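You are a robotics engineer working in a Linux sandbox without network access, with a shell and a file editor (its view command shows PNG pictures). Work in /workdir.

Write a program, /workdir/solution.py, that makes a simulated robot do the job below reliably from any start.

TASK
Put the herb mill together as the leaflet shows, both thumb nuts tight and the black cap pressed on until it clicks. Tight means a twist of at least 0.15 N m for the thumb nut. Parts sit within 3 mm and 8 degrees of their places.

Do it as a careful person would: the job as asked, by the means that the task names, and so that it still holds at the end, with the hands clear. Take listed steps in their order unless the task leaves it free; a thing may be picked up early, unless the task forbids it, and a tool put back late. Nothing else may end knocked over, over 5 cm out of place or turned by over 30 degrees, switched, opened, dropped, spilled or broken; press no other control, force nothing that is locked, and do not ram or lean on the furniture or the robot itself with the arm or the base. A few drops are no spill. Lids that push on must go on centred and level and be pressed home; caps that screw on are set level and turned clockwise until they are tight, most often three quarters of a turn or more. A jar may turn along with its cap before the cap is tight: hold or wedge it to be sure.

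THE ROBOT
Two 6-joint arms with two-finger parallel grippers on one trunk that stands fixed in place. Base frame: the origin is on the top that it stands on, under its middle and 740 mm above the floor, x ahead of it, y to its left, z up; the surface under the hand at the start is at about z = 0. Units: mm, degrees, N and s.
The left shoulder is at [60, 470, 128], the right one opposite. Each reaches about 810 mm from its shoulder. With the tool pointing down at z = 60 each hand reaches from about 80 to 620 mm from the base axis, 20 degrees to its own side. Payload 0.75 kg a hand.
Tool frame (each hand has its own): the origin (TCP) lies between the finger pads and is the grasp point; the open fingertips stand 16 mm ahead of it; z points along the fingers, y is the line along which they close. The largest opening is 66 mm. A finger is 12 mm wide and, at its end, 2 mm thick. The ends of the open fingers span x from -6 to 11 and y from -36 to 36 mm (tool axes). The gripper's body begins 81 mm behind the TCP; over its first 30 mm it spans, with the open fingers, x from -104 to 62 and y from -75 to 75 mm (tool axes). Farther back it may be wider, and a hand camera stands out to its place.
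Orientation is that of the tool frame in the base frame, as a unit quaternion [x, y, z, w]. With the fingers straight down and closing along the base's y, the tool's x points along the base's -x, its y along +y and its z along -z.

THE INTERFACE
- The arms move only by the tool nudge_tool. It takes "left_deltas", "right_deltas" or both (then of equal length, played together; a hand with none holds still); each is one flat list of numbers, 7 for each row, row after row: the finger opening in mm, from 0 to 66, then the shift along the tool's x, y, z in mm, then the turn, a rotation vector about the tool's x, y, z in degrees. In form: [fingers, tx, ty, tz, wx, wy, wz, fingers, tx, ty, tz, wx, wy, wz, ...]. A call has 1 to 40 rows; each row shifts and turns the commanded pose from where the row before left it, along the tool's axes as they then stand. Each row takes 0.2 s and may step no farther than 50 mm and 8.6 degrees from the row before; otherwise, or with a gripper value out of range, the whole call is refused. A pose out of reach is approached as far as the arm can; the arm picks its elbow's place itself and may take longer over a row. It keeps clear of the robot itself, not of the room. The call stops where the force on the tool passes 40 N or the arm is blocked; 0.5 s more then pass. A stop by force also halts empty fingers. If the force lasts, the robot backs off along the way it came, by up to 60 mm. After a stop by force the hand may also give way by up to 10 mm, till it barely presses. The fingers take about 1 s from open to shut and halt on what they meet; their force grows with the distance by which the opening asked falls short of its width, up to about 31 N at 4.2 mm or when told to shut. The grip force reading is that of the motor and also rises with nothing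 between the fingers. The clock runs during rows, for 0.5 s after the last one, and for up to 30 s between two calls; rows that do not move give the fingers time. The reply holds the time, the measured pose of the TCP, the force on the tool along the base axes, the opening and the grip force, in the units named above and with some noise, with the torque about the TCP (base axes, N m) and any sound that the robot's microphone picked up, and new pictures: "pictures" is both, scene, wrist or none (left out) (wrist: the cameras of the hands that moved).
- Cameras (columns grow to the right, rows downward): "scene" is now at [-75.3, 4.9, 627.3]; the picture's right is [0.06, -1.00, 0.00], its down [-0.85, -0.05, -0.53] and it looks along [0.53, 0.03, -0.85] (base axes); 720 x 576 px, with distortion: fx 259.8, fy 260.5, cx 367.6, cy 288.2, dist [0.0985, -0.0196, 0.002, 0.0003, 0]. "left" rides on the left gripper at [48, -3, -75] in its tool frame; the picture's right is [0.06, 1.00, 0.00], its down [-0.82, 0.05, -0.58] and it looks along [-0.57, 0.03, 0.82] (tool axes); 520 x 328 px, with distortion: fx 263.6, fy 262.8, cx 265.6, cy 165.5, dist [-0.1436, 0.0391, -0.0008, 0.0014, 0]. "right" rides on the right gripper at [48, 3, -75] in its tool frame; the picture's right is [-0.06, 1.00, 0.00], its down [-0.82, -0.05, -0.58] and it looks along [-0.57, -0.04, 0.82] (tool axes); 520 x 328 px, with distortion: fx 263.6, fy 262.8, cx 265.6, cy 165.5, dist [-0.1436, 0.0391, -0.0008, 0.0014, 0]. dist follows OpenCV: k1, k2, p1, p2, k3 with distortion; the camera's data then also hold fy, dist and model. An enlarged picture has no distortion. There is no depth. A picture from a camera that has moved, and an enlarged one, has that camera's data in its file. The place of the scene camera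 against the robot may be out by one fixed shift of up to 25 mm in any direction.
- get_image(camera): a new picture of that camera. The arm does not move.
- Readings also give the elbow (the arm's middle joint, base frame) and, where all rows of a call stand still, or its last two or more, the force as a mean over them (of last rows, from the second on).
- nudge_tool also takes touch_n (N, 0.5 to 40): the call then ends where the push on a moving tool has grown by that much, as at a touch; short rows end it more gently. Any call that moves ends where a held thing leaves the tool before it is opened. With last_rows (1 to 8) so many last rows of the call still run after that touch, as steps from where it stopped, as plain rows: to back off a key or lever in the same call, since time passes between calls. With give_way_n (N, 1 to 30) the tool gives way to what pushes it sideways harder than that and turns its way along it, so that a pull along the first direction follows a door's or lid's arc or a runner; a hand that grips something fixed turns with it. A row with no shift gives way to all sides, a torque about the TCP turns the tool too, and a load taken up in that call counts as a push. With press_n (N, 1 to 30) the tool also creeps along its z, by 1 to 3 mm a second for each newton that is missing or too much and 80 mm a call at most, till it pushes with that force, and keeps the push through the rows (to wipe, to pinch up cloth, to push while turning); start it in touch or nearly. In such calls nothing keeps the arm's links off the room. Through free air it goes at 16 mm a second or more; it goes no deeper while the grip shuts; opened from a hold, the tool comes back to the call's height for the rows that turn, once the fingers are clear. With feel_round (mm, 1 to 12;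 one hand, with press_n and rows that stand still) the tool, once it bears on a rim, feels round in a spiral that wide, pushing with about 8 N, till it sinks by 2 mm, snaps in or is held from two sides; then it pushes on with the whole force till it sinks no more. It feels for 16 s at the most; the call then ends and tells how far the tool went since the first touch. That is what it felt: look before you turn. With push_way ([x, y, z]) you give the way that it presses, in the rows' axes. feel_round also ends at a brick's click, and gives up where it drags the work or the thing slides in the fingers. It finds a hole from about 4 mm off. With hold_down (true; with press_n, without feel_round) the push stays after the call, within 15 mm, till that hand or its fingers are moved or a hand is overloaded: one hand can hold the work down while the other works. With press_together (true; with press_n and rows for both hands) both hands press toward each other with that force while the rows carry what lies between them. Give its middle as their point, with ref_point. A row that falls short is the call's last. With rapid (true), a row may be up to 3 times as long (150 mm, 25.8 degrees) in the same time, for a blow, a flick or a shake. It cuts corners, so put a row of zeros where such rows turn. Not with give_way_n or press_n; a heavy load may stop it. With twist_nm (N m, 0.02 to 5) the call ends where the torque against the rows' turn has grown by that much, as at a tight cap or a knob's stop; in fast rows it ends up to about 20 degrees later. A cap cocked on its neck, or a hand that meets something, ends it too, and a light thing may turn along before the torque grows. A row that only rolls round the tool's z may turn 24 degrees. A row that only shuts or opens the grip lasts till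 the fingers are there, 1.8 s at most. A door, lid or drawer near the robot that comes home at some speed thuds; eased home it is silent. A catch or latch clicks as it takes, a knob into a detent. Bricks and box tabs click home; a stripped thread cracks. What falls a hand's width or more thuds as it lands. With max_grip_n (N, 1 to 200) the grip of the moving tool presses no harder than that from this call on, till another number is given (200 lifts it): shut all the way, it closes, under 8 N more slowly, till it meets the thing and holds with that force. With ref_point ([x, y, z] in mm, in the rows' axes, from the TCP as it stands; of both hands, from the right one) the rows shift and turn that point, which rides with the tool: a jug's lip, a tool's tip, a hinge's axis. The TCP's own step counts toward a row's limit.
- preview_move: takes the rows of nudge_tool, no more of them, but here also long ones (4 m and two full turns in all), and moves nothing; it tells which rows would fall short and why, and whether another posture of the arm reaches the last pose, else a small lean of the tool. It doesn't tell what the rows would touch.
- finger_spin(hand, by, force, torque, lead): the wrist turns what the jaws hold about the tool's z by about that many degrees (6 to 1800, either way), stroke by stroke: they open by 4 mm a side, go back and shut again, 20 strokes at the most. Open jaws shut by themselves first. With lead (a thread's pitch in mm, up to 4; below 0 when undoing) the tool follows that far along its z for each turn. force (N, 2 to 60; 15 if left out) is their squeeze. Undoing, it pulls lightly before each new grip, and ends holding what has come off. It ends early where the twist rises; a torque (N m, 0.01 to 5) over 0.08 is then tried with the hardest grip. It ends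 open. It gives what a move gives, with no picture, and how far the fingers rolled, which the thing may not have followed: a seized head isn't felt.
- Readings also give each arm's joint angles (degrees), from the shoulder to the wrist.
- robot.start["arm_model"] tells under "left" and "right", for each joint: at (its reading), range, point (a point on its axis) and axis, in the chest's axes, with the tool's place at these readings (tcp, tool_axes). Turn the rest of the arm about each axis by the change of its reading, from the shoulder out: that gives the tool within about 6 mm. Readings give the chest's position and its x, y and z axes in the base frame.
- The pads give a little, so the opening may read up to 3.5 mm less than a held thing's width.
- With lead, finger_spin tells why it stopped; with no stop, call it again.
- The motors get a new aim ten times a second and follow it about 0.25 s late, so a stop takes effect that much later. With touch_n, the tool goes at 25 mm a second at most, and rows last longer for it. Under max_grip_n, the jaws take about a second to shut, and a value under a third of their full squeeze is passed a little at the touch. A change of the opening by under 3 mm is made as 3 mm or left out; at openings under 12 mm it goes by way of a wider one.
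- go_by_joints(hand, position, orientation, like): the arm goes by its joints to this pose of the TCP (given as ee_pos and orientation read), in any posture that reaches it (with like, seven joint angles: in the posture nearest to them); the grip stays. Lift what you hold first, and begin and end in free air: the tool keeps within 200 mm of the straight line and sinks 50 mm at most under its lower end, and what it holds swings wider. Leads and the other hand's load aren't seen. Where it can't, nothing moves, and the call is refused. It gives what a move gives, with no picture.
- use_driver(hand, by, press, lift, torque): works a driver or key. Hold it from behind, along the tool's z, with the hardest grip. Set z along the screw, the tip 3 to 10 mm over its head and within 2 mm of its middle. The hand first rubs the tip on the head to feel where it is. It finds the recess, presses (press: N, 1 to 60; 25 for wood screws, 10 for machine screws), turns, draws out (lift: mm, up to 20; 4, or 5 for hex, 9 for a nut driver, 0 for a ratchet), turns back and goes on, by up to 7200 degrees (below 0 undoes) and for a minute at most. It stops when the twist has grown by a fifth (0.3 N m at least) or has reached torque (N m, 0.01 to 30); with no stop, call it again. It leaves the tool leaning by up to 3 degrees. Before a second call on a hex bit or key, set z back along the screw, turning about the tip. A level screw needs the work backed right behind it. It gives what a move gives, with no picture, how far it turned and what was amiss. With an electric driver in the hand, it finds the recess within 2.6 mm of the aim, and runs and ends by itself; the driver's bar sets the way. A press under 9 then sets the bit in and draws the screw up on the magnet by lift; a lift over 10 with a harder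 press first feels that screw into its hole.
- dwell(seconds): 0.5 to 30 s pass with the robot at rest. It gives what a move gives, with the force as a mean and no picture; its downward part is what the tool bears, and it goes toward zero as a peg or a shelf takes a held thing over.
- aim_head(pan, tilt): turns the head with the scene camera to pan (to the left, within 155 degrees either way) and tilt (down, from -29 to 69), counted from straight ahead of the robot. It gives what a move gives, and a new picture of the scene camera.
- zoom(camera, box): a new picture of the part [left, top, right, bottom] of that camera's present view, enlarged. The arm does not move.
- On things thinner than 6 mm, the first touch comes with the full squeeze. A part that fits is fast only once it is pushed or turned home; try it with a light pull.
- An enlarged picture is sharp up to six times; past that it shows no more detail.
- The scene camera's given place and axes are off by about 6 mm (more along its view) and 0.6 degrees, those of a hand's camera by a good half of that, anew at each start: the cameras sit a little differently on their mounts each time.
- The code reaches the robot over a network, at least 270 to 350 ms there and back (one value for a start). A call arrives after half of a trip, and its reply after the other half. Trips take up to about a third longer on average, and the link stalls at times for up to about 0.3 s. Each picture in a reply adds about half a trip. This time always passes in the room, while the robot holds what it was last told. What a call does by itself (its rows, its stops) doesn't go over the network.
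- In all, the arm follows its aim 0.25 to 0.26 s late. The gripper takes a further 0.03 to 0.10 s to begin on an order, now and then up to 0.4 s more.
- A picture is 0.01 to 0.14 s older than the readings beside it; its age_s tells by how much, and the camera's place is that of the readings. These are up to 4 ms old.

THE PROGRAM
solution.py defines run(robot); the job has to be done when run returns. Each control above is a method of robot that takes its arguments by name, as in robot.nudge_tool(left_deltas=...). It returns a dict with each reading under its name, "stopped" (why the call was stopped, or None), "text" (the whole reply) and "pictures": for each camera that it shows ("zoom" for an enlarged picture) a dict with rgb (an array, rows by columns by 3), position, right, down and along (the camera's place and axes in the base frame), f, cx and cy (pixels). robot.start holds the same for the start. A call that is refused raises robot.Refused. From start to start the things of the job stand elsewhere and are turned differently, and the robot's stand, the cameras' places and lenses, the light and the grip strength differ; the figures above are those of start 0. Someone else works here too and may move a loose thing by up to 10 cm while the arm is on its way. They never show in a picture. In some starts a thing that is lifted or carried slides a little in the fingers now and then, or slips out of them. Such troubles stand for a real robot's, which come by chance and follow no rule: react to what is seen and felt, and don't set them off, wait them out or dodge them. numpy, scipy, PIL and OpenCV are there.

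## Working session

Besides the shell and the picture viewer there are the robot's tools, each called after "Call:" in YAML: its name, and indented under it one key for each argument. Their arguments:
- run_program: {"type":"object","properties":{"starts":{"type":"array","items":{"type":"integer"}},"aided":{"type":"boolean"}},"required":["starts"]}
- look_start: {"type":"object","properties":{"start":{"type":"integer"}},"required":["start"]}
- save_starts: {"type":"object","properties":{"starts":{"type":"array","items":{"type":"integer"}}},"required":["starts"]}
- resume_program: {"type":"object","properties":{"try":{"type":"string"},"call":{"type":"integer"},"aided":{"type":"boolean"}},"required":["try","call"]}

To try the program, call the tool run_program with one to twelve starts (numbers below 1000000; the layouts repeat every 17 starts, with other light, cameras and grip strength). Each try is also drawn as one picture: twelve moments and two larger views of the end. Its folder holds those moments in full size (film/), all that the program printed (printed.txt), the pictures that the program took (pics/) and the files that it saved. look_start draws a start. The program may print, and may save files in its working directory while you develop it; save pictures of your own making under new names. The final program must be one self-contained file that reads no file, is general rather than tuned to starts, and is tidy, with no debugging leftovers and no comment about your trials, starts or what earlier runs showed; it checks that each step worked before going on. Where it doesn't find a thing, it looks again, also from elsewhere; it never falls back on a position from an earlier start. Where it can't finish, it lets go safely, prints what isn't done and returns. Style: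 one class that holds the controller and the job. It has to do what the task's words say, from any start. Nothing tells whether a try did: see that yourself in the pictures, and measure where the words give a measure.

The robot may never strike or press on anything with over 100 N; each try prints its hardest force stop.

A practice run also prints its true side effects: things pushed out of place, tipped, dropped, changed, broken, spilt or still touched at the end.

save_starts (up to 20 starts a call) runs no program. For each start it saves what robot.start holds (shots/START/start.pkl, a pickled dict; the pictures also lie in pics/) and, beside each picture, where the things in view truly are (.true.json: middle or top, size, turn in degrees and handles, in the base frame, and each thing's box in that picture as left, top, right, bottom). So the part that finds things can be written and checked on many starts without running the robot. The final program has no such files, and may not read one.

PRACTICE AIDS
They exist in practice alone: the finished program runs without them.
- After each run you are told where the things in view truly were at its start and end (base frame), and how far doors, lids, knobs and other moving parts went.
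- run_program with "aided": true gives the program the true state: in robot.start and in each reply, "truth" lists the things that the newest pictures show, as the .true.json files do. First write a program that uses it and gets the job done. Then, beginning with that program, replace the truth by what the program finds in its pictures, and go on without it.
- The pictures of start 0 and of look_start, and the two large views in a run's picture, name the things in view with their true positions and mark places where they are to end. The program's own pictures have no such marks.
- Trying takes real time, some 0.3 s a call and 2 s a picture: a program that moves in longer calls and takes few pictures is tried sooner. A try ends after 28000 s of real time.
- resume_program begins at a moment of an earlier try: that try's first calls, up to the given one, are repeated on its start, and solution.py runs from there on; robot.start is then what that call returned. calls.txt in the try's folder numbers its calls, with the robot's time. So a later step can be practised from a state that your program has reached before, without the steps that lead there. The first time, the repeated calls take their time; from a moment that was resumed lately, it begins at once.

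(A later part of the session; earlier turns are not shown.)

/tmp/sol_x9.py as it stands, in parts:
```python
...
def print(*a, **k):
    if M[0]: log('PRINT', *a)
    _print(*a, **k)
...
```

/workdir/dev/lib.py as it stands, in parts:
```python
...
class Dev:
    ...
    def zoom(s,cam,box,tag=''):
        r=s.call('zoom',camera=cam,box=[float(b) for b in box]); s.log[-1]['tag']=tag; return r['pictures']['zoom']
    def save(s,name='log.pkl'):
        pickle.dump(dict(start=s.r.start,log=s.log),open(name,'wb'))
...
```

View /workdir/runs/072_start169/film.png

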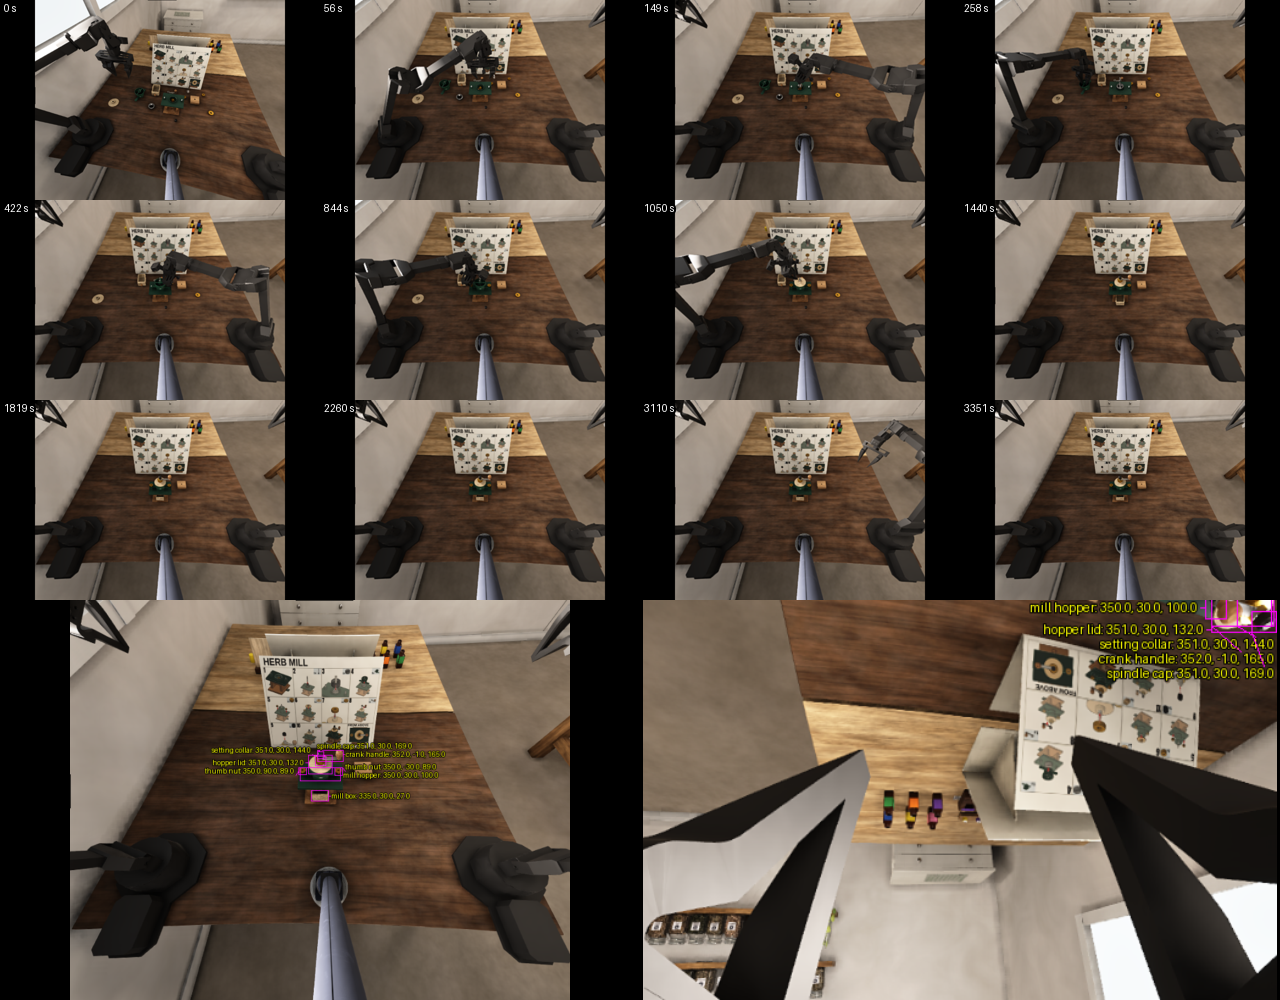

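```bash
cd /workdir/dev; cat src/60_finding.py; cat src/70_handling.py
```

```text
    # ------------------------------------------------------ finding parts

    def survey(self, fallen=False):
        """Find the leaflet and the loose parts, if need be the fallen ones too, with the head's camera."""
        for arm in self.arms:
            self.park(arm)
        if "leaflet" not in self.things:
            self.find_leaflet()
        corners = [(x, y * side, z) for x, y in ((-50, 340), (170, 520), (640, 520))
                   for side in (1, -1) for z in (0, 70)]
        tiles = self.panorama(None, carry(self.base, corners), 3, 2)
        fine = mosaic(tiles, 1000)
        for name in self.loose():
            if self.things[name].pose[2, 3] < 45 and not self.recognise(fine, name, 4):
                del self.things[name]
        self.search(mosaic(tiles, 450), fine, self.base[:2, 3] + [-40, -520], self.base[:2, 3] + [620, 520], fallen)

    def find_leaflet(self):
        close = self.look(None, block(100, 380, -330, 380, 0, 270).reshape(-1, 3), 0)
        headings = [upright([0, 0, 0], yaw) for yaw in range(-24, 25, 4)]
        rough = candidates(mosaic([close], 200), "leaflet", np.array([170, -180]), np.array([400, 220]), headings, 6)
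        found = max((refine(close, "leaflet", pose, [], (15, 15, 1, 0.2, 0.2, 5), (14, 10, 7, 5, 3, 2))
                     for pose in rough), key=lambda trial: trial.quality)
        if found.quality < 0.6:
            raise Trouble("the leaflet's stand was not found, so the hands cannot keep clear of it")
        self.things["leaflet"] = found

    def loose(self):
        return [name for name in self.things if name in KIND and name not in self.fitted]

    def missing(self):
        held = [arm.held.name for arm in self.arms if arm.held]
        return [name for name in KIND if name not in self.things and name not in held]

    def recognise(self, view, name, reach):
        """Whether a thing shows at about its known place; the place is updated."""
        thing = self.things[name]
        others = self.in_the_way(view, thing.pose[:3, 3], [name])
        found = refine(view, thing.kind, polish(view, thing.kind, thing.pose, reach, 3, others).pose, others,
                       reaches=(3, 2, 2, 1.5))
        if found.share > 0.4 and found.quality > LIKENESS[thing.kind] - 0.05:
            thing.pose = raised(found.pose, (thing.pose - found.pose)[2, 3])
        return found.share < 0.4 or found.quality > LIKENESS[thing.kind] - 0.05

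    def search(self, coarse, fine, low, high, fallen, level=0.0, slack=0.0):
        """Look for all that is missing at a level between two corners, in two scales of one picture."""
        cover(coarse, carry(self.base, TRUNK[TRUNK[:, 2] < 170]), 12)
        for shape, pose in fine.screens:
            cover(coarse, carry(pose, surface(shape, 2)), 2)
        for thing in self.things.values():
            cover(coarse, carry(thing.pose, CLOUDS[thing.kind]), SPACING[thing.kind])
        by_hand = bool(fine.screens)
        spread = (6, 6, 2.5 if by_hand else 0.6, *[3 if by_hand and fallen else 0.3] * 2, 6)
        for name in self.missing():
            kind, found, room = KIND[name], [], self.surroundings()
            for stance in stances(kind) if fallen and name in ORDER else [HOME]:
                rough = []
                poses = [upright(UP * level, yaw) @ stance for yaw in range(0, period(kind, stance) or 1, 12)]
                for pose in candidates(coarse, kind, low, high, poses, 16):
                    pose = pose if level else self.grounded(pose, fine.pose[:3, 3])
                    rough.append(polish(fine, kind, pose, 6, 8, self.in_the_way(fine, pose[:3, 3])))
                for start in sorted(rough, key=lambda trial: -trial.score)[:5]:
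                    others = self.in_the_way(fine, start.pose[:3, 3])
                    trial = refine(fine, kind, start.pose, others, spread,
                                   (7, 5, 3, 2, 2, 1.5) if by_hand else (3, 2, 2, 1.5))
                    seen, trial.pose = trial.pose, raised(trial.pose, (start.pose - trial.pose)[2, 3])
                    cloud = carry(trial.pose, CLOUDS[kind])
                    inside = (room.tree.query(cloud)[0] < 3) & (cloud[:, 2] > cloud[:, 2].min() + 3.5)
                    if inside.mean() < 0.12:
                        trial.evidence = evidence(fine, kind, seen, others)
                        if stance is HOME or trial.evidence > EVIDENCE[kind]:
                            found.append(trial)
            if self.decide(name, found, slack):
                cover(coarse, carry(self.things[name].pose, CLOUDS[kind]), SPACING[kind])

    def decide(self, name, trials, slack=0.0):
        """Take a part to be where a fit is good, in the pose with most evidence there. Returns whether there is one.

        A fit may fall short of the part's usual likeness by the slack.
        """
        def good(trial, allowed):
            doubts = sum(norm(trial.pose[:3, 3] - place) < 8 for place in self.vacant)
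            return trial.share > 0.45 and trial.quality > LIKENESS[trial.kind] + 0.08 * doubts - allowed

        middle = CLOUDS[KIND[name]].mean(0)
        rivals = [trial for trial, sure in product(trials, trials) if good(sure, slack) and good(trial, slack + 0.08)
                  and norm(carry(trial.pose, middle) - carry(sure.pose, middle)) < 6]
        if rivals:
            self.things[name] = max(rivals, key=lambda trial: trial.evidence)
        return bool(rivals)

    @staticmethod
    def grounded(pose, eye):
        """The pose, moved toward the eye up onto the mill's foot if it stands there."""
        higher = frame((eye - pose[:3, 3]) * FLOOR / eye[2]) @ pose
        return higher if -78 < higher[0, 3] < 56 and abs(higher[1, 3]) < 56 else pose

    def search_mill(self, name):
        """Look for a part in its place on the mill and over it; it may be askew there, or upside down."""
        self.things.pop(name, None)
        kind, view = KIND[name], self.orient(None)
        others, middle, found = [(self.assembly(), HOME)], frame(UP * CLOUDS[kind][:, 2].max() / 2), []
        shifts = np.concatenate([grid(3, 1.5) + UP * rise for rise in np.arange(0, SEATS[kind][1][0] + 3, 1.5)])
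        places = np.unique([seat.pose[:3, 3] for seat in self.seats(name)], axis=0)
        for tilt in (0, 9, 18, 180):
            rough, ways = [], range(0, 360 if tilt % 180 else 1, 30)
            for place, way, yaw in product(places, ways, range(0, PERIOD.get(kind, 1), 8)):
                axes = turn(turn(UP * way) @ LEFT * tilt) @ turn(UP * yaw)
                pose = frame(place) @ middle @ frame(axes=axes) @ inverse(middle)
                scores = sweep(view, view.pose, SHAPES[kind], pose, shifts, 2, others, 150)
                rough += [(scores[k], frame(shifts[k]) @ pose) for k in np.argsort(-scores)[:3]]
            found += [refine(view, kind, pose, others, (1.5, 1.5, 2, 5, 5, 5))
                      for _, pose in sorted(rough, key=lambda trial: -trial[0])[:6]]
        for trial in found:
            trial.evidence = evidence(view, kind, trial.pose, others)
        self.decide(name, found)

    def search_slot(self, name):
        """Look how deep the box is in its slot, if it is there."""
        view, others = self.orient(None, carry(slot(-10), CLOUDS["box"])), [(self.assembly(), HOME)]
        rough, shifts = [], grid(3, 1)
        for depth, yaw in product(range(-8, 89, 6), (-4, 0, 4)):
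            pose = slot(depth) @ upright([0, 0, 0], yaw)
            scores = sweep(view, view.pose, SHAPES["box"], pose, shifts, 2, others, 150)
            rough.append((scores.max(), frame(shifts[scores.argmax()]) @ pose))
        found = max((refine(view, "box", pose, others, (2, 1.5, 1, 1, 2, 2)) for _, pose in
                     sorted(rough, key=lambda trial: -trial[0])[:6]), key=lambda trial: trial.quality)
        self.things.pop(name, None)
        if found.quality > 0.68:
            self.things[name] = found

    def search_by_hand(self, point, reach, fallen, slack):
        """Look for all that is missing round a point, at its level, with a hand's camera. Returns whether it could."""
        def blind(q):
            eye = (self.tool(arm, q) @ arm.mount)[:3, 3]
            spots = point + grid(reach, reach / 4) + UP * 8
            unseen = hidden(self.assembly(), eye, spots) | hidden(SHAPES["leaflet"], *(
                carry(inverse(self.things["leaflet"].pose), p) for p in (eye, spots)))
            steep = unit(eye - point)[2] > 0.92     # from straight above, a part looks much the same either way up
            stale = sum(norm(point - place) < 25 and unit(eye - point) @ way > 0.87 for place, way in self.glances)
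            return unseen.mean() + 0.03 * strain(q) + 0.1 * steep + 0.25 * stale

        for arm in self.arms[::1 if point[1] >= 0 else -1]:
            postures = [q for q in self.vantages(arm, point, 150 + 1.5 * max(reach, 60), (-30, -15, 0, 15, 30), 25)
                        if self.tool(arm, q)[2, 3] > point[2] + 125]
            if postures:
                self.park(self.other(arm))
                self.set_fingers(arm, 66)
                self.travel(arm, min(postures, key=blind))
                view = self.look(arm, point + grid(reach, reach), 15)
                self.glances.append((point, unit(view.pose[:3, 3] - point)))
                self.search(mosaic([view], 190), view, point[:2] - reach, point[:2] + reach, fallen, point[2], slack)
                return True
        return False

    def examine(self, name):
        """Look from close by at a part on the table, if need be from two sides, to tell for sure how it lies."""
        thing = self.things.pop(name)
        cloud = carry(thing.pose, CLOUDS[thing.kind])
        middle = cloud.mean(0) * [1, 1, 0]
        reach = 15 + norm(cloud[:, :2] - middle[:2]).max()
        for slack in (0.04, 0.12):
            if cloud[:, 2].min() > 12 or not self.search_by_hand(middle, reach, True, slack):
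                self.things[name] = thing
            if name in self.things:
                return
        self.vacant.append(thing.pose[:3, 3])

    def find_all(self, fallen=False):
        """Look for the missing parts with the hands' cameras: round the mill first, then all over the table."""
        near = [((100, 50, 0), 100), ((100, -50, 0), 100), ((0, 110, 0), 100), ((0, -110, 0), 100)]
        if fallen:
            near += [((0, y, PLATE), 52) for y in (40, -40)]
            near += [(carry(thing.pose, UP * REST_TOP), 60) for thing in self.things.values() if thing.kind == "rest"]
        far = [(np.r_[self.base[:2, 3] + (x, y), 0], 100)
               for x in (380, 220, 530, 60) for y in (100, -100, 280, -280, 440, -440)]
        for spots in (near, far):
            for spot, reach in sorted(spots, key=lambda entry: norm(entry[0] - self.last_held)):
                sought = [name for name in self.missing() if name in ORDER]
                if sought:
                    self.search_by_hand(np.array(spot, float), reach, fallen, 0.03 * fallen)
                for name in sought:
                    if fallen and name in self.things:
                        self.examine(name)

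    # ----------------------------------------------------------- planning

    def strains(self, arm, tools):
        """The arm's strain at each of many poses of the tool; infinite where the hand would meet the table."""
        lowest = (tools[..., 2, :3] @ hand_hull(0).corners.T).min(-1) + tools[..., 2, 3]
        return np.where(lowest > 0.5, strain(self.joints(arm, tools)), np.inf)

    def awkwardness(self, arm, tools, opening, room):
        """How strained and cramped the arm is at the tool's poses and on its way back from the first of them.

        It is infinite where the arm cannot be there.
        """
        tools = np.array([*tools, *[tools[0] @ frame(UP * -back) for back in (20, 45)]])
        postures = self.joints(arm, tools)
        worst = strain(postures).max()
        if (worst == np.inf or np.abs(postures - postures[0]).max() > 100
                or any(self.gap(arm, q, room, opening) < 0.5 for q in postures)):
            return np.inf
        gap = min(hull_gap(hand_hull(round(opening + 2)), raised(tool, 7), room.cloud) for tool in tools)
        return worst + 0.3 * max(0, 8 - gap)

    def misgiving(self, name, arm, tool):
        """A cost for holding the hand much as it was held in earlier attempts at this part."""
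        return 2 * sum(tried.name == name and tried.side == arm.side and tried.way @ tool[:3, 2] > 0.94
                       for tried in self.tried)

    def holds(self, name, seats, choices):
        """The hands and grasps that can have a part at one of the seats, each with its best seat; the best first.

        A seat has the part's pose there, the poses that it passes on its way in, and a cost.
        """
        room, found = self.surroundings([name]), []
        poses, costs = np.array([(seat.pose, *seat.passes) for seat in seats]), np.array([seat.cost for seat in seats])
        for arm, grasp in product(self.arms, choices if seats else ()):
            tools, best = poses @ grasp.pose, Record(cost=np.inf)
            bounds = 2 * self.strains(arm, tools).max(1) + costs + grasp.cost
            for k in np.argsort(bounds):
                if bounds[k] >= best.cost:
                    break
                cost = (2 * self.awkwardness(arm, tools[k], grasp.opening, room) + costs[k] + grasp.cost
                        + self.misgiving(name, arm, tools[k, 0]))
                if cost < best.cost:
                    best = Record(arm=arm, grasp=grasp, seat=seats[k], cost=cost)
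            if best.cost < np.inf:
                found.append(best)
        return sorted(found, key=lambda hold: hold.cost)

    def best_hold(self, name, holds, pose, room):
        """The best of the holds that also suits the part in this pose, or in one just like it; or None."""
        if not holds:
            return None
        starts, best = pose @ twins(KIND[name]), Record(cost=np.inf)
        tools = starts @ np.array([[hold.grasp.pose] for hold in holds])
        by_left = [[hold.arm is self.arms[0]] for hold in holds]
        bounds = np.where(by_left, *[self.strains(arm, tools) for arm in self.arms])
        bounds += [[hold.cost] for hold in holds]
        for k in np.argsort(bounds, None):
            if bounds.flat[k] >= best.cost:
                break
            hold, start = holds[k // len(starts)], starts[k % len(starts)]
            tool, opening = start @ hold.grasp.pose, hold.grasp.opening
            cost = (hold.cost + self.awkwardness(hold.arm, [tool], opening, room)
                    + 0.7 * max(0, 4 - hull_gap(hand_hull(round(opening)), tool, room.cloud)))
            if cost < best.cost:
                best = Record(arm=hold.arm, grasp=hold.grasp, start=start, seat=hold.seat, cost=cost)
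        return best if best.cost < np.inf else None

    def seats(self, name):
        """The poses that a part may have in its place, each with those that it passes on the way."""
< truncated lines 256-278 >
...ign, 0])) for sign in (1, -1)], 0)
        return [spots[k] for k in np.argsort(reach - 2 * np.minimum(gaps, 45)) if gaps[k] > 18]

    def stops(self, name, holds, stance):
        """Seats on the table, in the stance and well spread, from which one of the holds can take a part up."""
        room, found, used = self.surroundings([name]), [], []
        for spot in self.free_spots(name):
            if len(used) == 16 or any(norm(spot - other) < 15 + 7 * len(used) for other in used):
                continue
            poses = [upright(spot, yaw) @ stance for yaw in range(0, 360 if period(KIND[name], stance) else 1, 30)]
            plans = [plan for plan in (self.best_hold(name, holds, pose, room) for pose in poses) if plan]
            found += [seat_at(twin, cost=plan.cost + slant(stance) / 10)
                      for plan in plans for twin in plan.start @ twins(KIND[name])]
            if plans:
                used.append(spot)
        return found

    def plan_relay(self, name, holds):
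        """The best way to put a part down anew, so that one of the holds can follow, maybe after more such moves."""
        kind, start = KIND[name], self.things[name].pose
        fallen = slant(start) > 20 or kind == "spindle"
        for _ in range(4 if fallen else 2):
            stops = [stop for stance in resting(kind, start) for stop in self.stops(name, holds, stance)]
            holds = self.holds(name, stops, grasps(kind, fallen))
            plan = self.best_hold(name, holds, start, self.surroundings([name]))
            if plan:
                return plan
        self.vacant.append(self.things.pop(name).pose[:3, 3])       # something else may have been taken for it
        raise Stuck(f"no hand can bring the {name} to its place")

    # ---------------------------------------------------- taking and putting

    def inspect(self, arm, name, reach):
        """Measure the pose of a part that stands before the hand."""
        thing = self.things[name]
        view = self.look(arm, carry(thing.pose, CLOUDS[thing.kind]), reach + 5)
        others = self.in_the_way(view, thing.pose[:3, 3], [name])
        found = refine(view, thing.kind, polish(view, thing.kind, thing.pose, reach, reach, others).pose, others,
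                       (3, 3, 2, 0.6, 0.6, 3), (9, 7, 5, 4, 3, 2, 1.5))
        if found.quality < LIKENESS[thing.kind] - 0.2:
            self.vacant.append(self.things.pop(name).pose[:3, 3])
            raise Trouble(f"the {name} is not where it was")
        error = thing.pose[2, 3] - found.pose[2, 3]     # the part's height is known better than the hand's
        thing.pose, arm.local = raised(found.pose, error), raised(arm.local, error)

    def approach(self, name, plan):
        """Bring the open fingers round a part with the planned hand and grasp."""
        arm, grasp, thing = plan.arm, plan.grasp, self.things[name]
        self.park(self.other(arm))
        self.set_fingers(arm, grasp.opening)
        self.travel(arm, thing.pose @ grasp.pose @ frame(UP * -45))
        self.inspect(arm, name, 14)
        self.slide(arm, thing.pose @ grasp.pose @ frame(UP * -18))
        self.inspect(arm, name, 4)
        self.slide(arm, thing.pose @ grasp.pose, 4)
        self.settle(arm, thing.pose @ grasp.pose, UP * 12, 1.0, 1.0)

    def grasp(self, name, plan):
        arm, grasp, thing = plan.arm, plan.grasp, self.things[name]
        self.approach(name, plan)
        self.set_fingers(arm, 0)
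        if not -4.5 < self.width(arm) - grasp.width < 2:
            self.let_go(arm, grasp.opening)
            raise Trouble(f"the fingers missed the {name}")
        in_hand = inverse(self.tool(arm)) @ thing.pose
        in_hand[1, 3] -= carry(in_hand @ grasp.pose, UP * 12)[1]
        arm.held = Record(name=name, kind=thing.kind, pose=in_hand, grasp=grasp, origin=thing.pose)
        del self.things[name]

    def lift(self, arm):
        """Raise the held part; it is first drawn off the spindle, out of the slot or from under the mill's plate."""
        pose, tool, rise = self.load(arm), self.tool(arm), 25
        if arm.held.kind == "box" and in_slot(pose, -10):
            self.bring(arm, frame(AHEAD * (slot(-12) - pose)[0, 3]) @ pose, free=False)
        elif norm(pose[:2, 3]) < 25 and pose[2, 3] > 40:
            rise = max(rise, self.over(arm.held.name) - pose[2, 3])
        elif carry(pose, CLOUDS[arm.held.kind])[:, 2].min() < 12:
            room = self.surroundings()

            def space(shift):
                return min(self.clearance(arm, self.joints(arm, frame(shift + UP * height) @ tool), room)
                           for height in (12, 25, 45))

            if space(0) < 5:
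                aside = max((turn(UP * way) @ AHEAD * 20 for way in range(0, 360, 30)),
                            key=lambda shift: space(shift) + space(shift / 2))
                self.slide(arm, raised(tool, 4), 2, free=False)
                self.slide(arm, frame(aside + UP * 5) @ tool, 4, free=False)
        self.slide(arm, raised(self.tool(arm), rise), 4, free=False)

    def load(self, arm):
        """The pose of the part in the hand."""
        return self.tool(arm) @ arm.held.pose

    def regard(self, arm):
        """Measure how the part lies in the fingers. Returns whether it shows there."""
        held, tool, pose = arm.held, self.tool(arm), self.load(arm)
        grip = tool @ frame(UP * 12, turn([90, 0, 0]))
        for slip, swing in ((5, 14), (26, 40)):
            view = self.look(arm, carry(pose, CLOUDS[held.kind]), slip + 2)
            others = view.screens + ([(self.assembly(), HOME)] if norm(pose[:2, 3]) < 110 else [])
            found = refine(view, held.kind, pose, others, (1.5, 1.5, 0.5, 0.5, 0.5, 1), (14, 9, 7, 5, 3, 2, 1.5), grip)
            for plane, reach, turns in [(grip, slip, swing)] + [(pose, 2, 32)] * (held.kind in ("crank", "hopper")):
                moved = refine(view, held.kind, polish(view, held.kind, pose, reach, turns, others, plane).pose, others,
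                               (2, 2, 0.5, 1, 1, 4), (9, 7, 5, 3, 2, 1.5), plane)
                far = norm((moved.pose - pose)[:3, 3]) > 12
                if moved.quality > max(found.quality + 0.04, far * (LIKENESS[held.kind] - 0.1)):
                    found = moved
            if found.quality > LIKENESS[held.kind] - 0.05:
                break
        shows = found.quality > LIKENESS[held.kind] - 0.25
        if shows:
            held.pose = inverse(tool) @ found.pose
        return shows

    def bring(self, arm, pose, step=4.0, **options):
        self.slide(arm, pose @ inverse(arm.held.pose), step, **options)

    def let_go(self, arm, opening):
        """Open the fingers and draw the hand back; what it held stays where it is."""
        if arm.held:
            self.things[arm.held.name] = Record(kind=arm.held.kind, pose=self.load(arm))
        arm.held = None
        self.set_fingers(arm, opening)
        self.slide(arm, self.tool(arm) @ frame(UP * -45), 5, free=False)

    def put_down(self, arm, pose):
        """Set the held part down on the table."""
        name = arm.held.name
        self.travel(arm, raised(pose, 25) @ inverse(arm.held.pose))
        self.regard(arm)
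        self.bring(arm, raised(pose, -3), 3, free=False)
        self.let_go(arm, arm.held.grasp.opening)
        self.things[name].pose = frame((self.things[name].pose - pose)[:3, 3] * [1, 1, 0]) @ pose
        self.inspect(arm, name, 8)

    def take(self, name, plan):
        self.things[name].pose = plan.start
        self.grasp(name, plan)
        self.lift(plan.arm)
        self.regard(plan.arm)

    def fetch(self, name, seats, choices):
        """Take up a part so that it can go to one of the seats, passing it on by the table if need be."""
        endings = self.holds(name, seats, choices)
        for _ in range(5):
            plan = self.best_hold(name, endings, self.things[name].pose, self.surroundings([name]))
            if plan:
                self.take(name, plan)
                self.tried.append(Record(name=name, side=plan.arm.side, way=(plan.seat.pose @ plan.grasp.pose)[:3, 2]))
                return plan
            plan = self.plan_relay(name, endings)
            self.take(name, plan)
            self.put_down(plan.arm, plan.seat.pose)
        raise Stuck(f"no hand can bring the {name} to its place")

    # ------------------------------------------------------- at the mill

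    def assembly(self):
        return merged([(SHAPES[self.things[name].kind], self.things[name].pose) for name in ["mill", *self.fitted]])

    def orient(self, arm, *points):
        """Take a picture of the mill and of the points, and correct the arm's idea of its place from it."""
        points = [block(-54, 54, -76, 76, 67, 67).reshape(-1, 3), UP[None] * 175, *points]
        solids = [(SHAPES[self.things[name].kind], self.things[name].pose) for name in self.loose()
                  if norm(self.things[name].pose[:2, 3]) < 110]
        if arm and arm.held:
            points.append(carry(self.load(arm), CLOUDS[arm.held.kind]))
            solids.append((SHAPES[arm.held.kind], self.load(arm)))
        view = self.look(arm, np.concatenate(points), 4)
        found = resect(view, view.pose, self.assembly(), 4, view.screens + solids, (2, 0.5))
        if found.quality > 0.5:
            if arm:
                arm.local = shifted(HOME, difference(found.pose @ inverse(view.pose) @ arm.local, HOME))
                view.screens = [(view.screens[0][0], self.tool(arm))]
            view.pose = found.pose
        return view

    def check_load(self, arm):
        """Measure the held part against the mill."""
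        self.orient(arm)
        if not self.regard(arm):
            raise Trouble(f"the {arm.held.name} does not show in the fingers")

    def height(self, arm, seat):
        """How far the held part is above the seat."""
        return self.load(arm)[2, 3] - seat[2, 3]

    def bear(self, arm, force, path=(), **options):
        """Have the robot press straight down with the force, while the arm follows the path."""
        aims = [q + joints_for(arm.side, arm.aim) - arm.q for q in path]
        self.play(arm, aims, 4, press_n=force, push_way=(-arm.aim[2, :3]).tolist(), **options)
        self.take_up_aim(arm)

    def wiggle(self, arm, seat, angle):
        """Turn the held part to and fro about its axis while it bears down, and end at the seat's heading."""
        level = raised(seat, self.height(arm, seat))
        poses = [self.tool(arm)] + [level @ upright([0, 0, 0], way * angle) @ inverse(arm.held.pose)
                                    for way in (0, 1, 0, -1, 0)]
        self.bear(arm, 3, [q for a, b in zip(poses, poses[1:]) for q in self.line(arm, a, b, 1.5)])

    def sinking(self, arm):
        """How the held part moves for a degree of the shoulder."""
        return self.base[:3, :3] @ jacobian(arm.side, arm.q + arm.errors[3:9], arm.held.pose[:3, 3])[:3, 1]

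    def line_up(self, arm, pose):
        """Hold the part just clear of the pose, where the shoulder alone can lower it there."""
        way = self.sinking(arm)
        over = frame(4 * way / way[2]) @ pose
        self.bring(arm, over, free=False)
        self.check_load(arm)
        self.settle(arm, over @ inverse(arm.held.pose), arm.held.pose[:3, 3], 0.5, 1.5)

    def descend(self, arm, height, force):
        """Lower the held part with the shoulder alone, so that the other joints stay put, and press on."""
        shoulder, aim = np.eye(6)[1], joints_for(arm.side, arm.aim)
        end = arm.q + shoulder * (height - self.load(arm)[2, 3]) / self.sinking(arm)[2]
        step = shoulder * (end + self.lag(arm, end, shoulder) - aim)
        aims = [aim + step * k / 6 for k in range(1, 7)]
        if self.play(arm, aims + [aims[-1], aims[-1] + self.give(arm, UP * -force)]):
            self.take_up_aim(arm)

    def enter(self, arm, seat, gate, tactics):
        """Lower the held part past the height above its seat at which it has to find a hole or a pin.

        Where it stays on the rim, the tactics are tried in turn: to feel round, or to wiggle by an angle.
        """
        for _ in range(4):
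            self.line_up(arm, raised(seat, gate))
            self.descend(arm, seat[2, 3] + gate - 2.5, 3)
            for tactic in tactics:
                if self.height(arm, seat) < gate - 2.5:
                    return
                if tactic == "feel":
                    self.bear(arm, 4, feel_round=3)
                else:
                    self.wiggle(arm, seat, tactic)
            if self.height(arm, seat) < gate - 2.5:
                return
        raise Trouble(f"the {arm.held.name} does not find its way onto the mill")

    def confirm(self, arm, name, seat):
        """Look at a part that was let go of, and count it as fitted if it sits in its place."""
        view, thing = self.orient(arm, carry(seat, CLOUDS[KIND[name]])), self.things[name]
        others = view.screens + [(self.assembly(), HOME)]
        sags = (0, 4, 8) if name == "crank" else (0,)      # the crank hangs in its play until the cap is on
        found = max((refine(view, thing.kind, seat @ frame(axes=turn([0, sag, 0])), others, (0.6, 0.6, 3, 3, 3, 3),
                            (12, 9, 7, 5, 4, 3, 2, 1.5)) for sag in sags), key=lambda trial: trial.quality)
        thing.pose = found.pose
        miss = difference(found.pose, seat)
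        if found.quality < 0.5 or norm(miss[:3]) > 2.5 + max(sags) / 6 or norm(miss[3:]) > 5 + max(sags):
            raise Trouble(f"the {name} does not sit in its place")
        thing.pose = found.pose if name == "crank" else seat
        self.fitted.append(name)

    def carry_over(self, name, choices):
        """Take a part and hold it over its place."""
        plan = self.fetch(name, self.seats(name), choices)
        arm, seat = plan.arm, plan.seat.pose
        self.travel(arm, raised(seat, self.over(name) - seat[2, 3]) @ inverse(arm.held.pose))
        self.orient(arm)
        return arm, seat

    def set_on(self, name):
        """Bring a part over the mill and lower it onto its seat."""
        arm, seat = self.carry_over(name, grasps(KIND[name]))
        gates = SEATS[KIND[name]][1]
        for gate in gates:
            last = {"hopper": ("feel", 2.5), "crank": (15, 33)}.get(name) if gate == gates[-1] else None
            self.enter(arm, seat, gate, last or ("feel",))
        self.bring(arm, raised(seat, -1), 3, push=UP * -4)
        for angle in {"hopper": (2.5, 2.5), "crank": (15, 33, 33)}.get(name, (8, 8)):
            if self.height(arm, seat) > 2.3:
                self.wiggle(arm, seat, angle)
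        if name == "crank" and self.height(arm, seat) > 5:      # the other parts slide home by their weight
            raise Trouble("the crank sticks on the spindle")
        self.follow(arm, [arm.q], free=False)
        self.let_go(arm, arm.held.grasp.opening)
        self.confirm(arm, name, seat)
```

```bash
cd /workdir/runs; cmp /workdir/solution.py 072_start169/solution.py && echo "solution.py is the tried file"; ls 072_start169/pics | grep png | awk -F_ '$1>=470 && $1<=665' | tr '\n' ' '; echo; sed -n 490,560p 072_start169/calls.txt | grep -v nudge | tr '\n' ';'; ls 072_start169/film
python3 - <<'E'
from PIL import Image, ImageDraw
import glob
S=list(range(160,172))
W=Image.new('RGB',(4*400,3*400))
for i,s in enumerate(S):
    f=sorted(glob.glob(f'/workdir/runs/072_start{s}/film/*'))
    im=Image.open(f'/workdir/runs/072_start{s}/film.png').convert('RGB')
    print(s,im.size,[x.split('/')[-1] for x in f[-3:]])
E
```

```text
solution.py is the tried file
470_zoom.png 481_zoom.png 485_zoom.png 487_zoom.png 491_zoom.png 493_zoom.png 495_zoom.png 496_zoom.png 509_zoom.png 514_zoom.png 516_zoom.png 521_zoom.png 523_zoom.png 525_zoom.png 526_zoom.png 532_zoom.png 533_zoom.png 540_zoom.png 544_zoom.png 546_zoom.png 551_zoom.png 553_zoom.png 555_zoom.png 556_zoom.png 565_zoom.png 568_zoom.png 570_zoom.png 577_zoom.png 580_zoom.png 583_zoom.png 584_zoom.png 585_zoom.png 589_zoom.png 590_zoom.png 594_zoom.png 598_zoom.png 599_zoom.png 600_zoom.png 601_zoom.png 602_zoom.png 603_zoom.png 608_zoom.png 610_zoom.png 615_zoom.png 617_zoom.png 620_zoom.png 621_zoom.png 638_zoom.png 639_zoom.png 653_zoom.png 654_zoom.png 
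492 1169.3 s zoom;494 1171.8 s zoom;499 1180.0 s zoom;501 1186.5 s zoom;503 1189.3 s zoom;504 1190.0 s zoom;513 1204.8 s zoom;516 1219.1 s zoom;518 1221.8 s zoom;524 1231.0 s zoom;527 1243.7 s zoom;530 1248.5 s zoom;531 1249.0 s zoom;532 1249.6 s zoom;536 1261.0 s zoom;537 1261.6 s zoom;541 1270.2 s zoom;545 1284.0 s zoom;546 1284.5 s zoom;547 1284.9 s zoom;548 1285.4 s zoom;549 1285.9 s zoom;550 1286.4 s zoom;554 1310.7 s zoom;556 1313.7 s zoom;00_0s.png
01_56s.png
02_149s.png
03_258s.png
04_422s.png
05_844s.png
06_1050s.png
07_1440s.png
08_1819s.png
09_2260s.png
10_3110s.png
11_3351s.png
160 (1280, 1000) ['09_1153s.png', '10_1424s.png', '11_1638s.png']
161 (1280, 1000) ['09_983s.png', '10_1217s.png', '11_1411s.png']
162 (1280, 1000) ['09_1091s.png', '10_1348s.png', '11_1504s.png']
163 (1280, 1000) ['09_1089s.png', '10_1273s.png', '11_1509s.png']
164 (1280, 1000) ['09_971s.png', '10_1138s.png', '11_1286s.png']
165 (1280, 1000) ['09_1054s.png', '10_1231s.png', '11_1427s.png']
166 (1280, 1000) ['09_1156s.png', '10_1423s.png', '11_1622s.png']
167 (1280, 1000) ['09_983s.png', '10_1156s.png', '11_1338s.png']
168 (1280, 1000) ['09_1060s.png', '10_1308s.png', '11_1513s.png']
169 (1280, 1000) ['09_2260s.png', '10_3110s.png', '11_3351s.png']
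170 (1280, 1000) ['09_1173s.png', '10_1450s.png', '11_1661s.png']
171 (1280, 1000) ['09_1020s.png', '10_1256s.png', '11_1413s.png']
```

```bash
cd /workdir/runs; python3 - <<'E'
from PIL import Image, ImageDraw
import glob
d='/workdir/runs/072_start169'
calls=[l.split() for l in open(d+'/calls.txt')]
z=[(int(c[0]),c[1]) for c in calls if c[-1]=='zoom']
pics=sorted(glob.glob(d+'/pics/*zoom.png'),key=lambda p:int(p.split('/')[-1].split('_')[0]))
print(len(z),len(pics),[p.split('/')[-1] for p in pics[:5]],z[:5])
sel=[(c,p) for c,p in zip(z,pics) if 515<=c[0]<=662]
W=Image.new('RGB',(7*240,4*240))
for i,(c,p) in enumerate(sel[:28]):
    im=Image.open(p).convert('RGB'); im.thumbnail((240,240)); W.paste(im,(i%7*240,i//7*240)); ImageDraw.Draw(W).text((i%7*240+3,i//7*240+3),f'{c[0]} {c[1]}s',fill='yellow')
W.save('/workdir/dev/box169.png')
S=list(range(160,172))
W=Image.new('RGB',(4*400,3*400))
for i,s in enumerate(S):
    im=Image.open(sorted(glob.glob(f'/workdir/runs/072_start{s}/film/*'))[-1]).convert('RGB')
    w,h=im.size
    W.paste(im.crop((w//2-130,h//2-150,w//2+130,h//2+110)).resize((400,400),Image.LANCZOS),(i%4*400,i//4*400)); ImageDraw.Draw(W).text((i%4*400+3,i//4*400+3),str(s),fill='yellow')
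W.save('/workdir/dev/ends072.png')
E
```

```text
276 276 ['008_zoom.png', '009_zoom.png', '010_zoom.png', '011_zoom.png', '012_zoom.png'] [(7, '9.9'), (8, '10.9'), (9, '11.7'), (10, '12.1'), (11, '12.6')]
```

View /workdir/dev/box169.png

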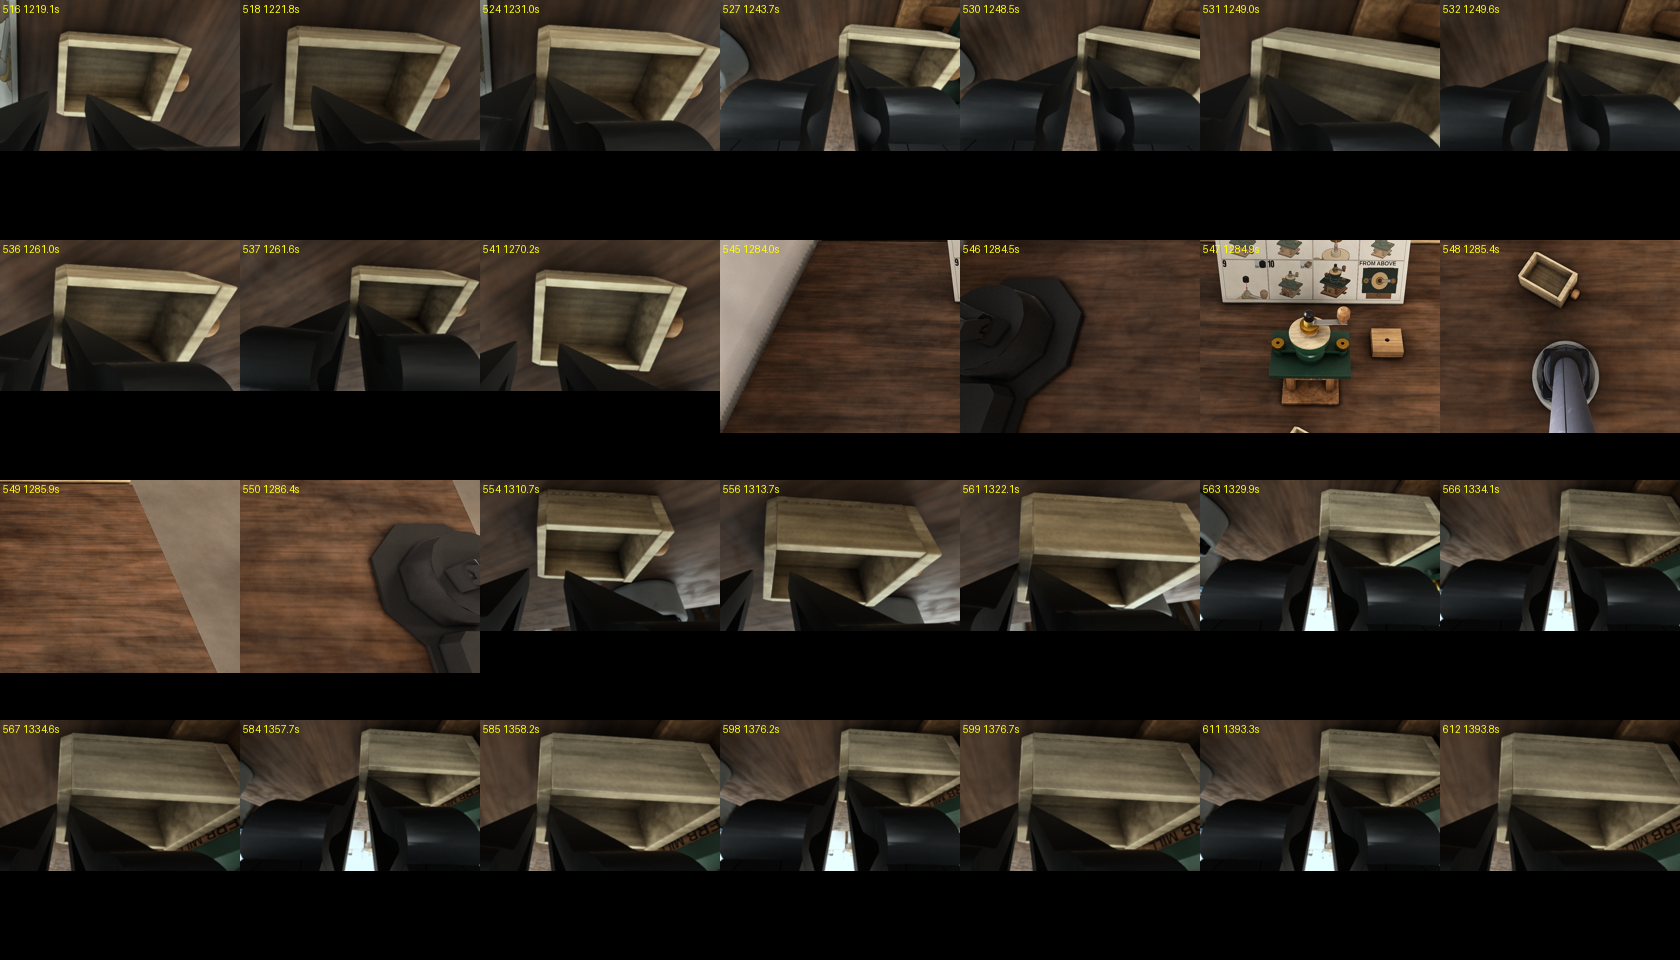

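View /workdir/dev/ends072.png

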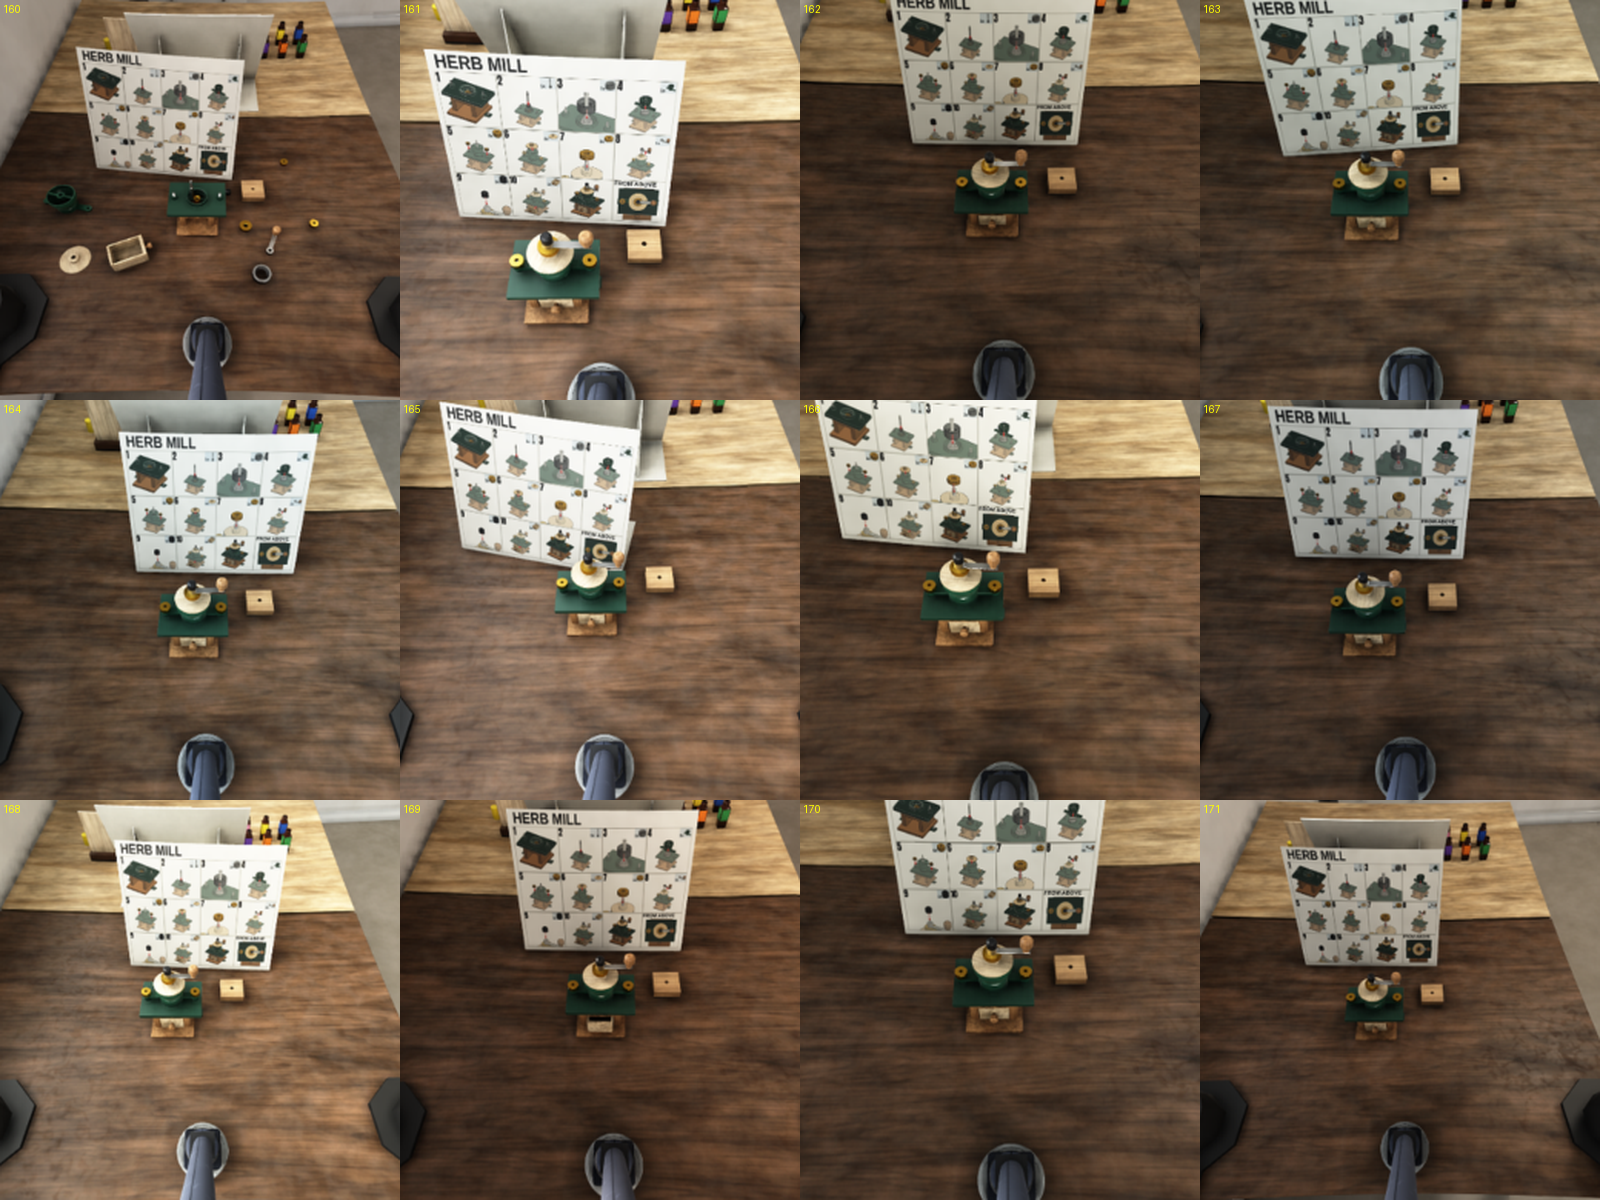

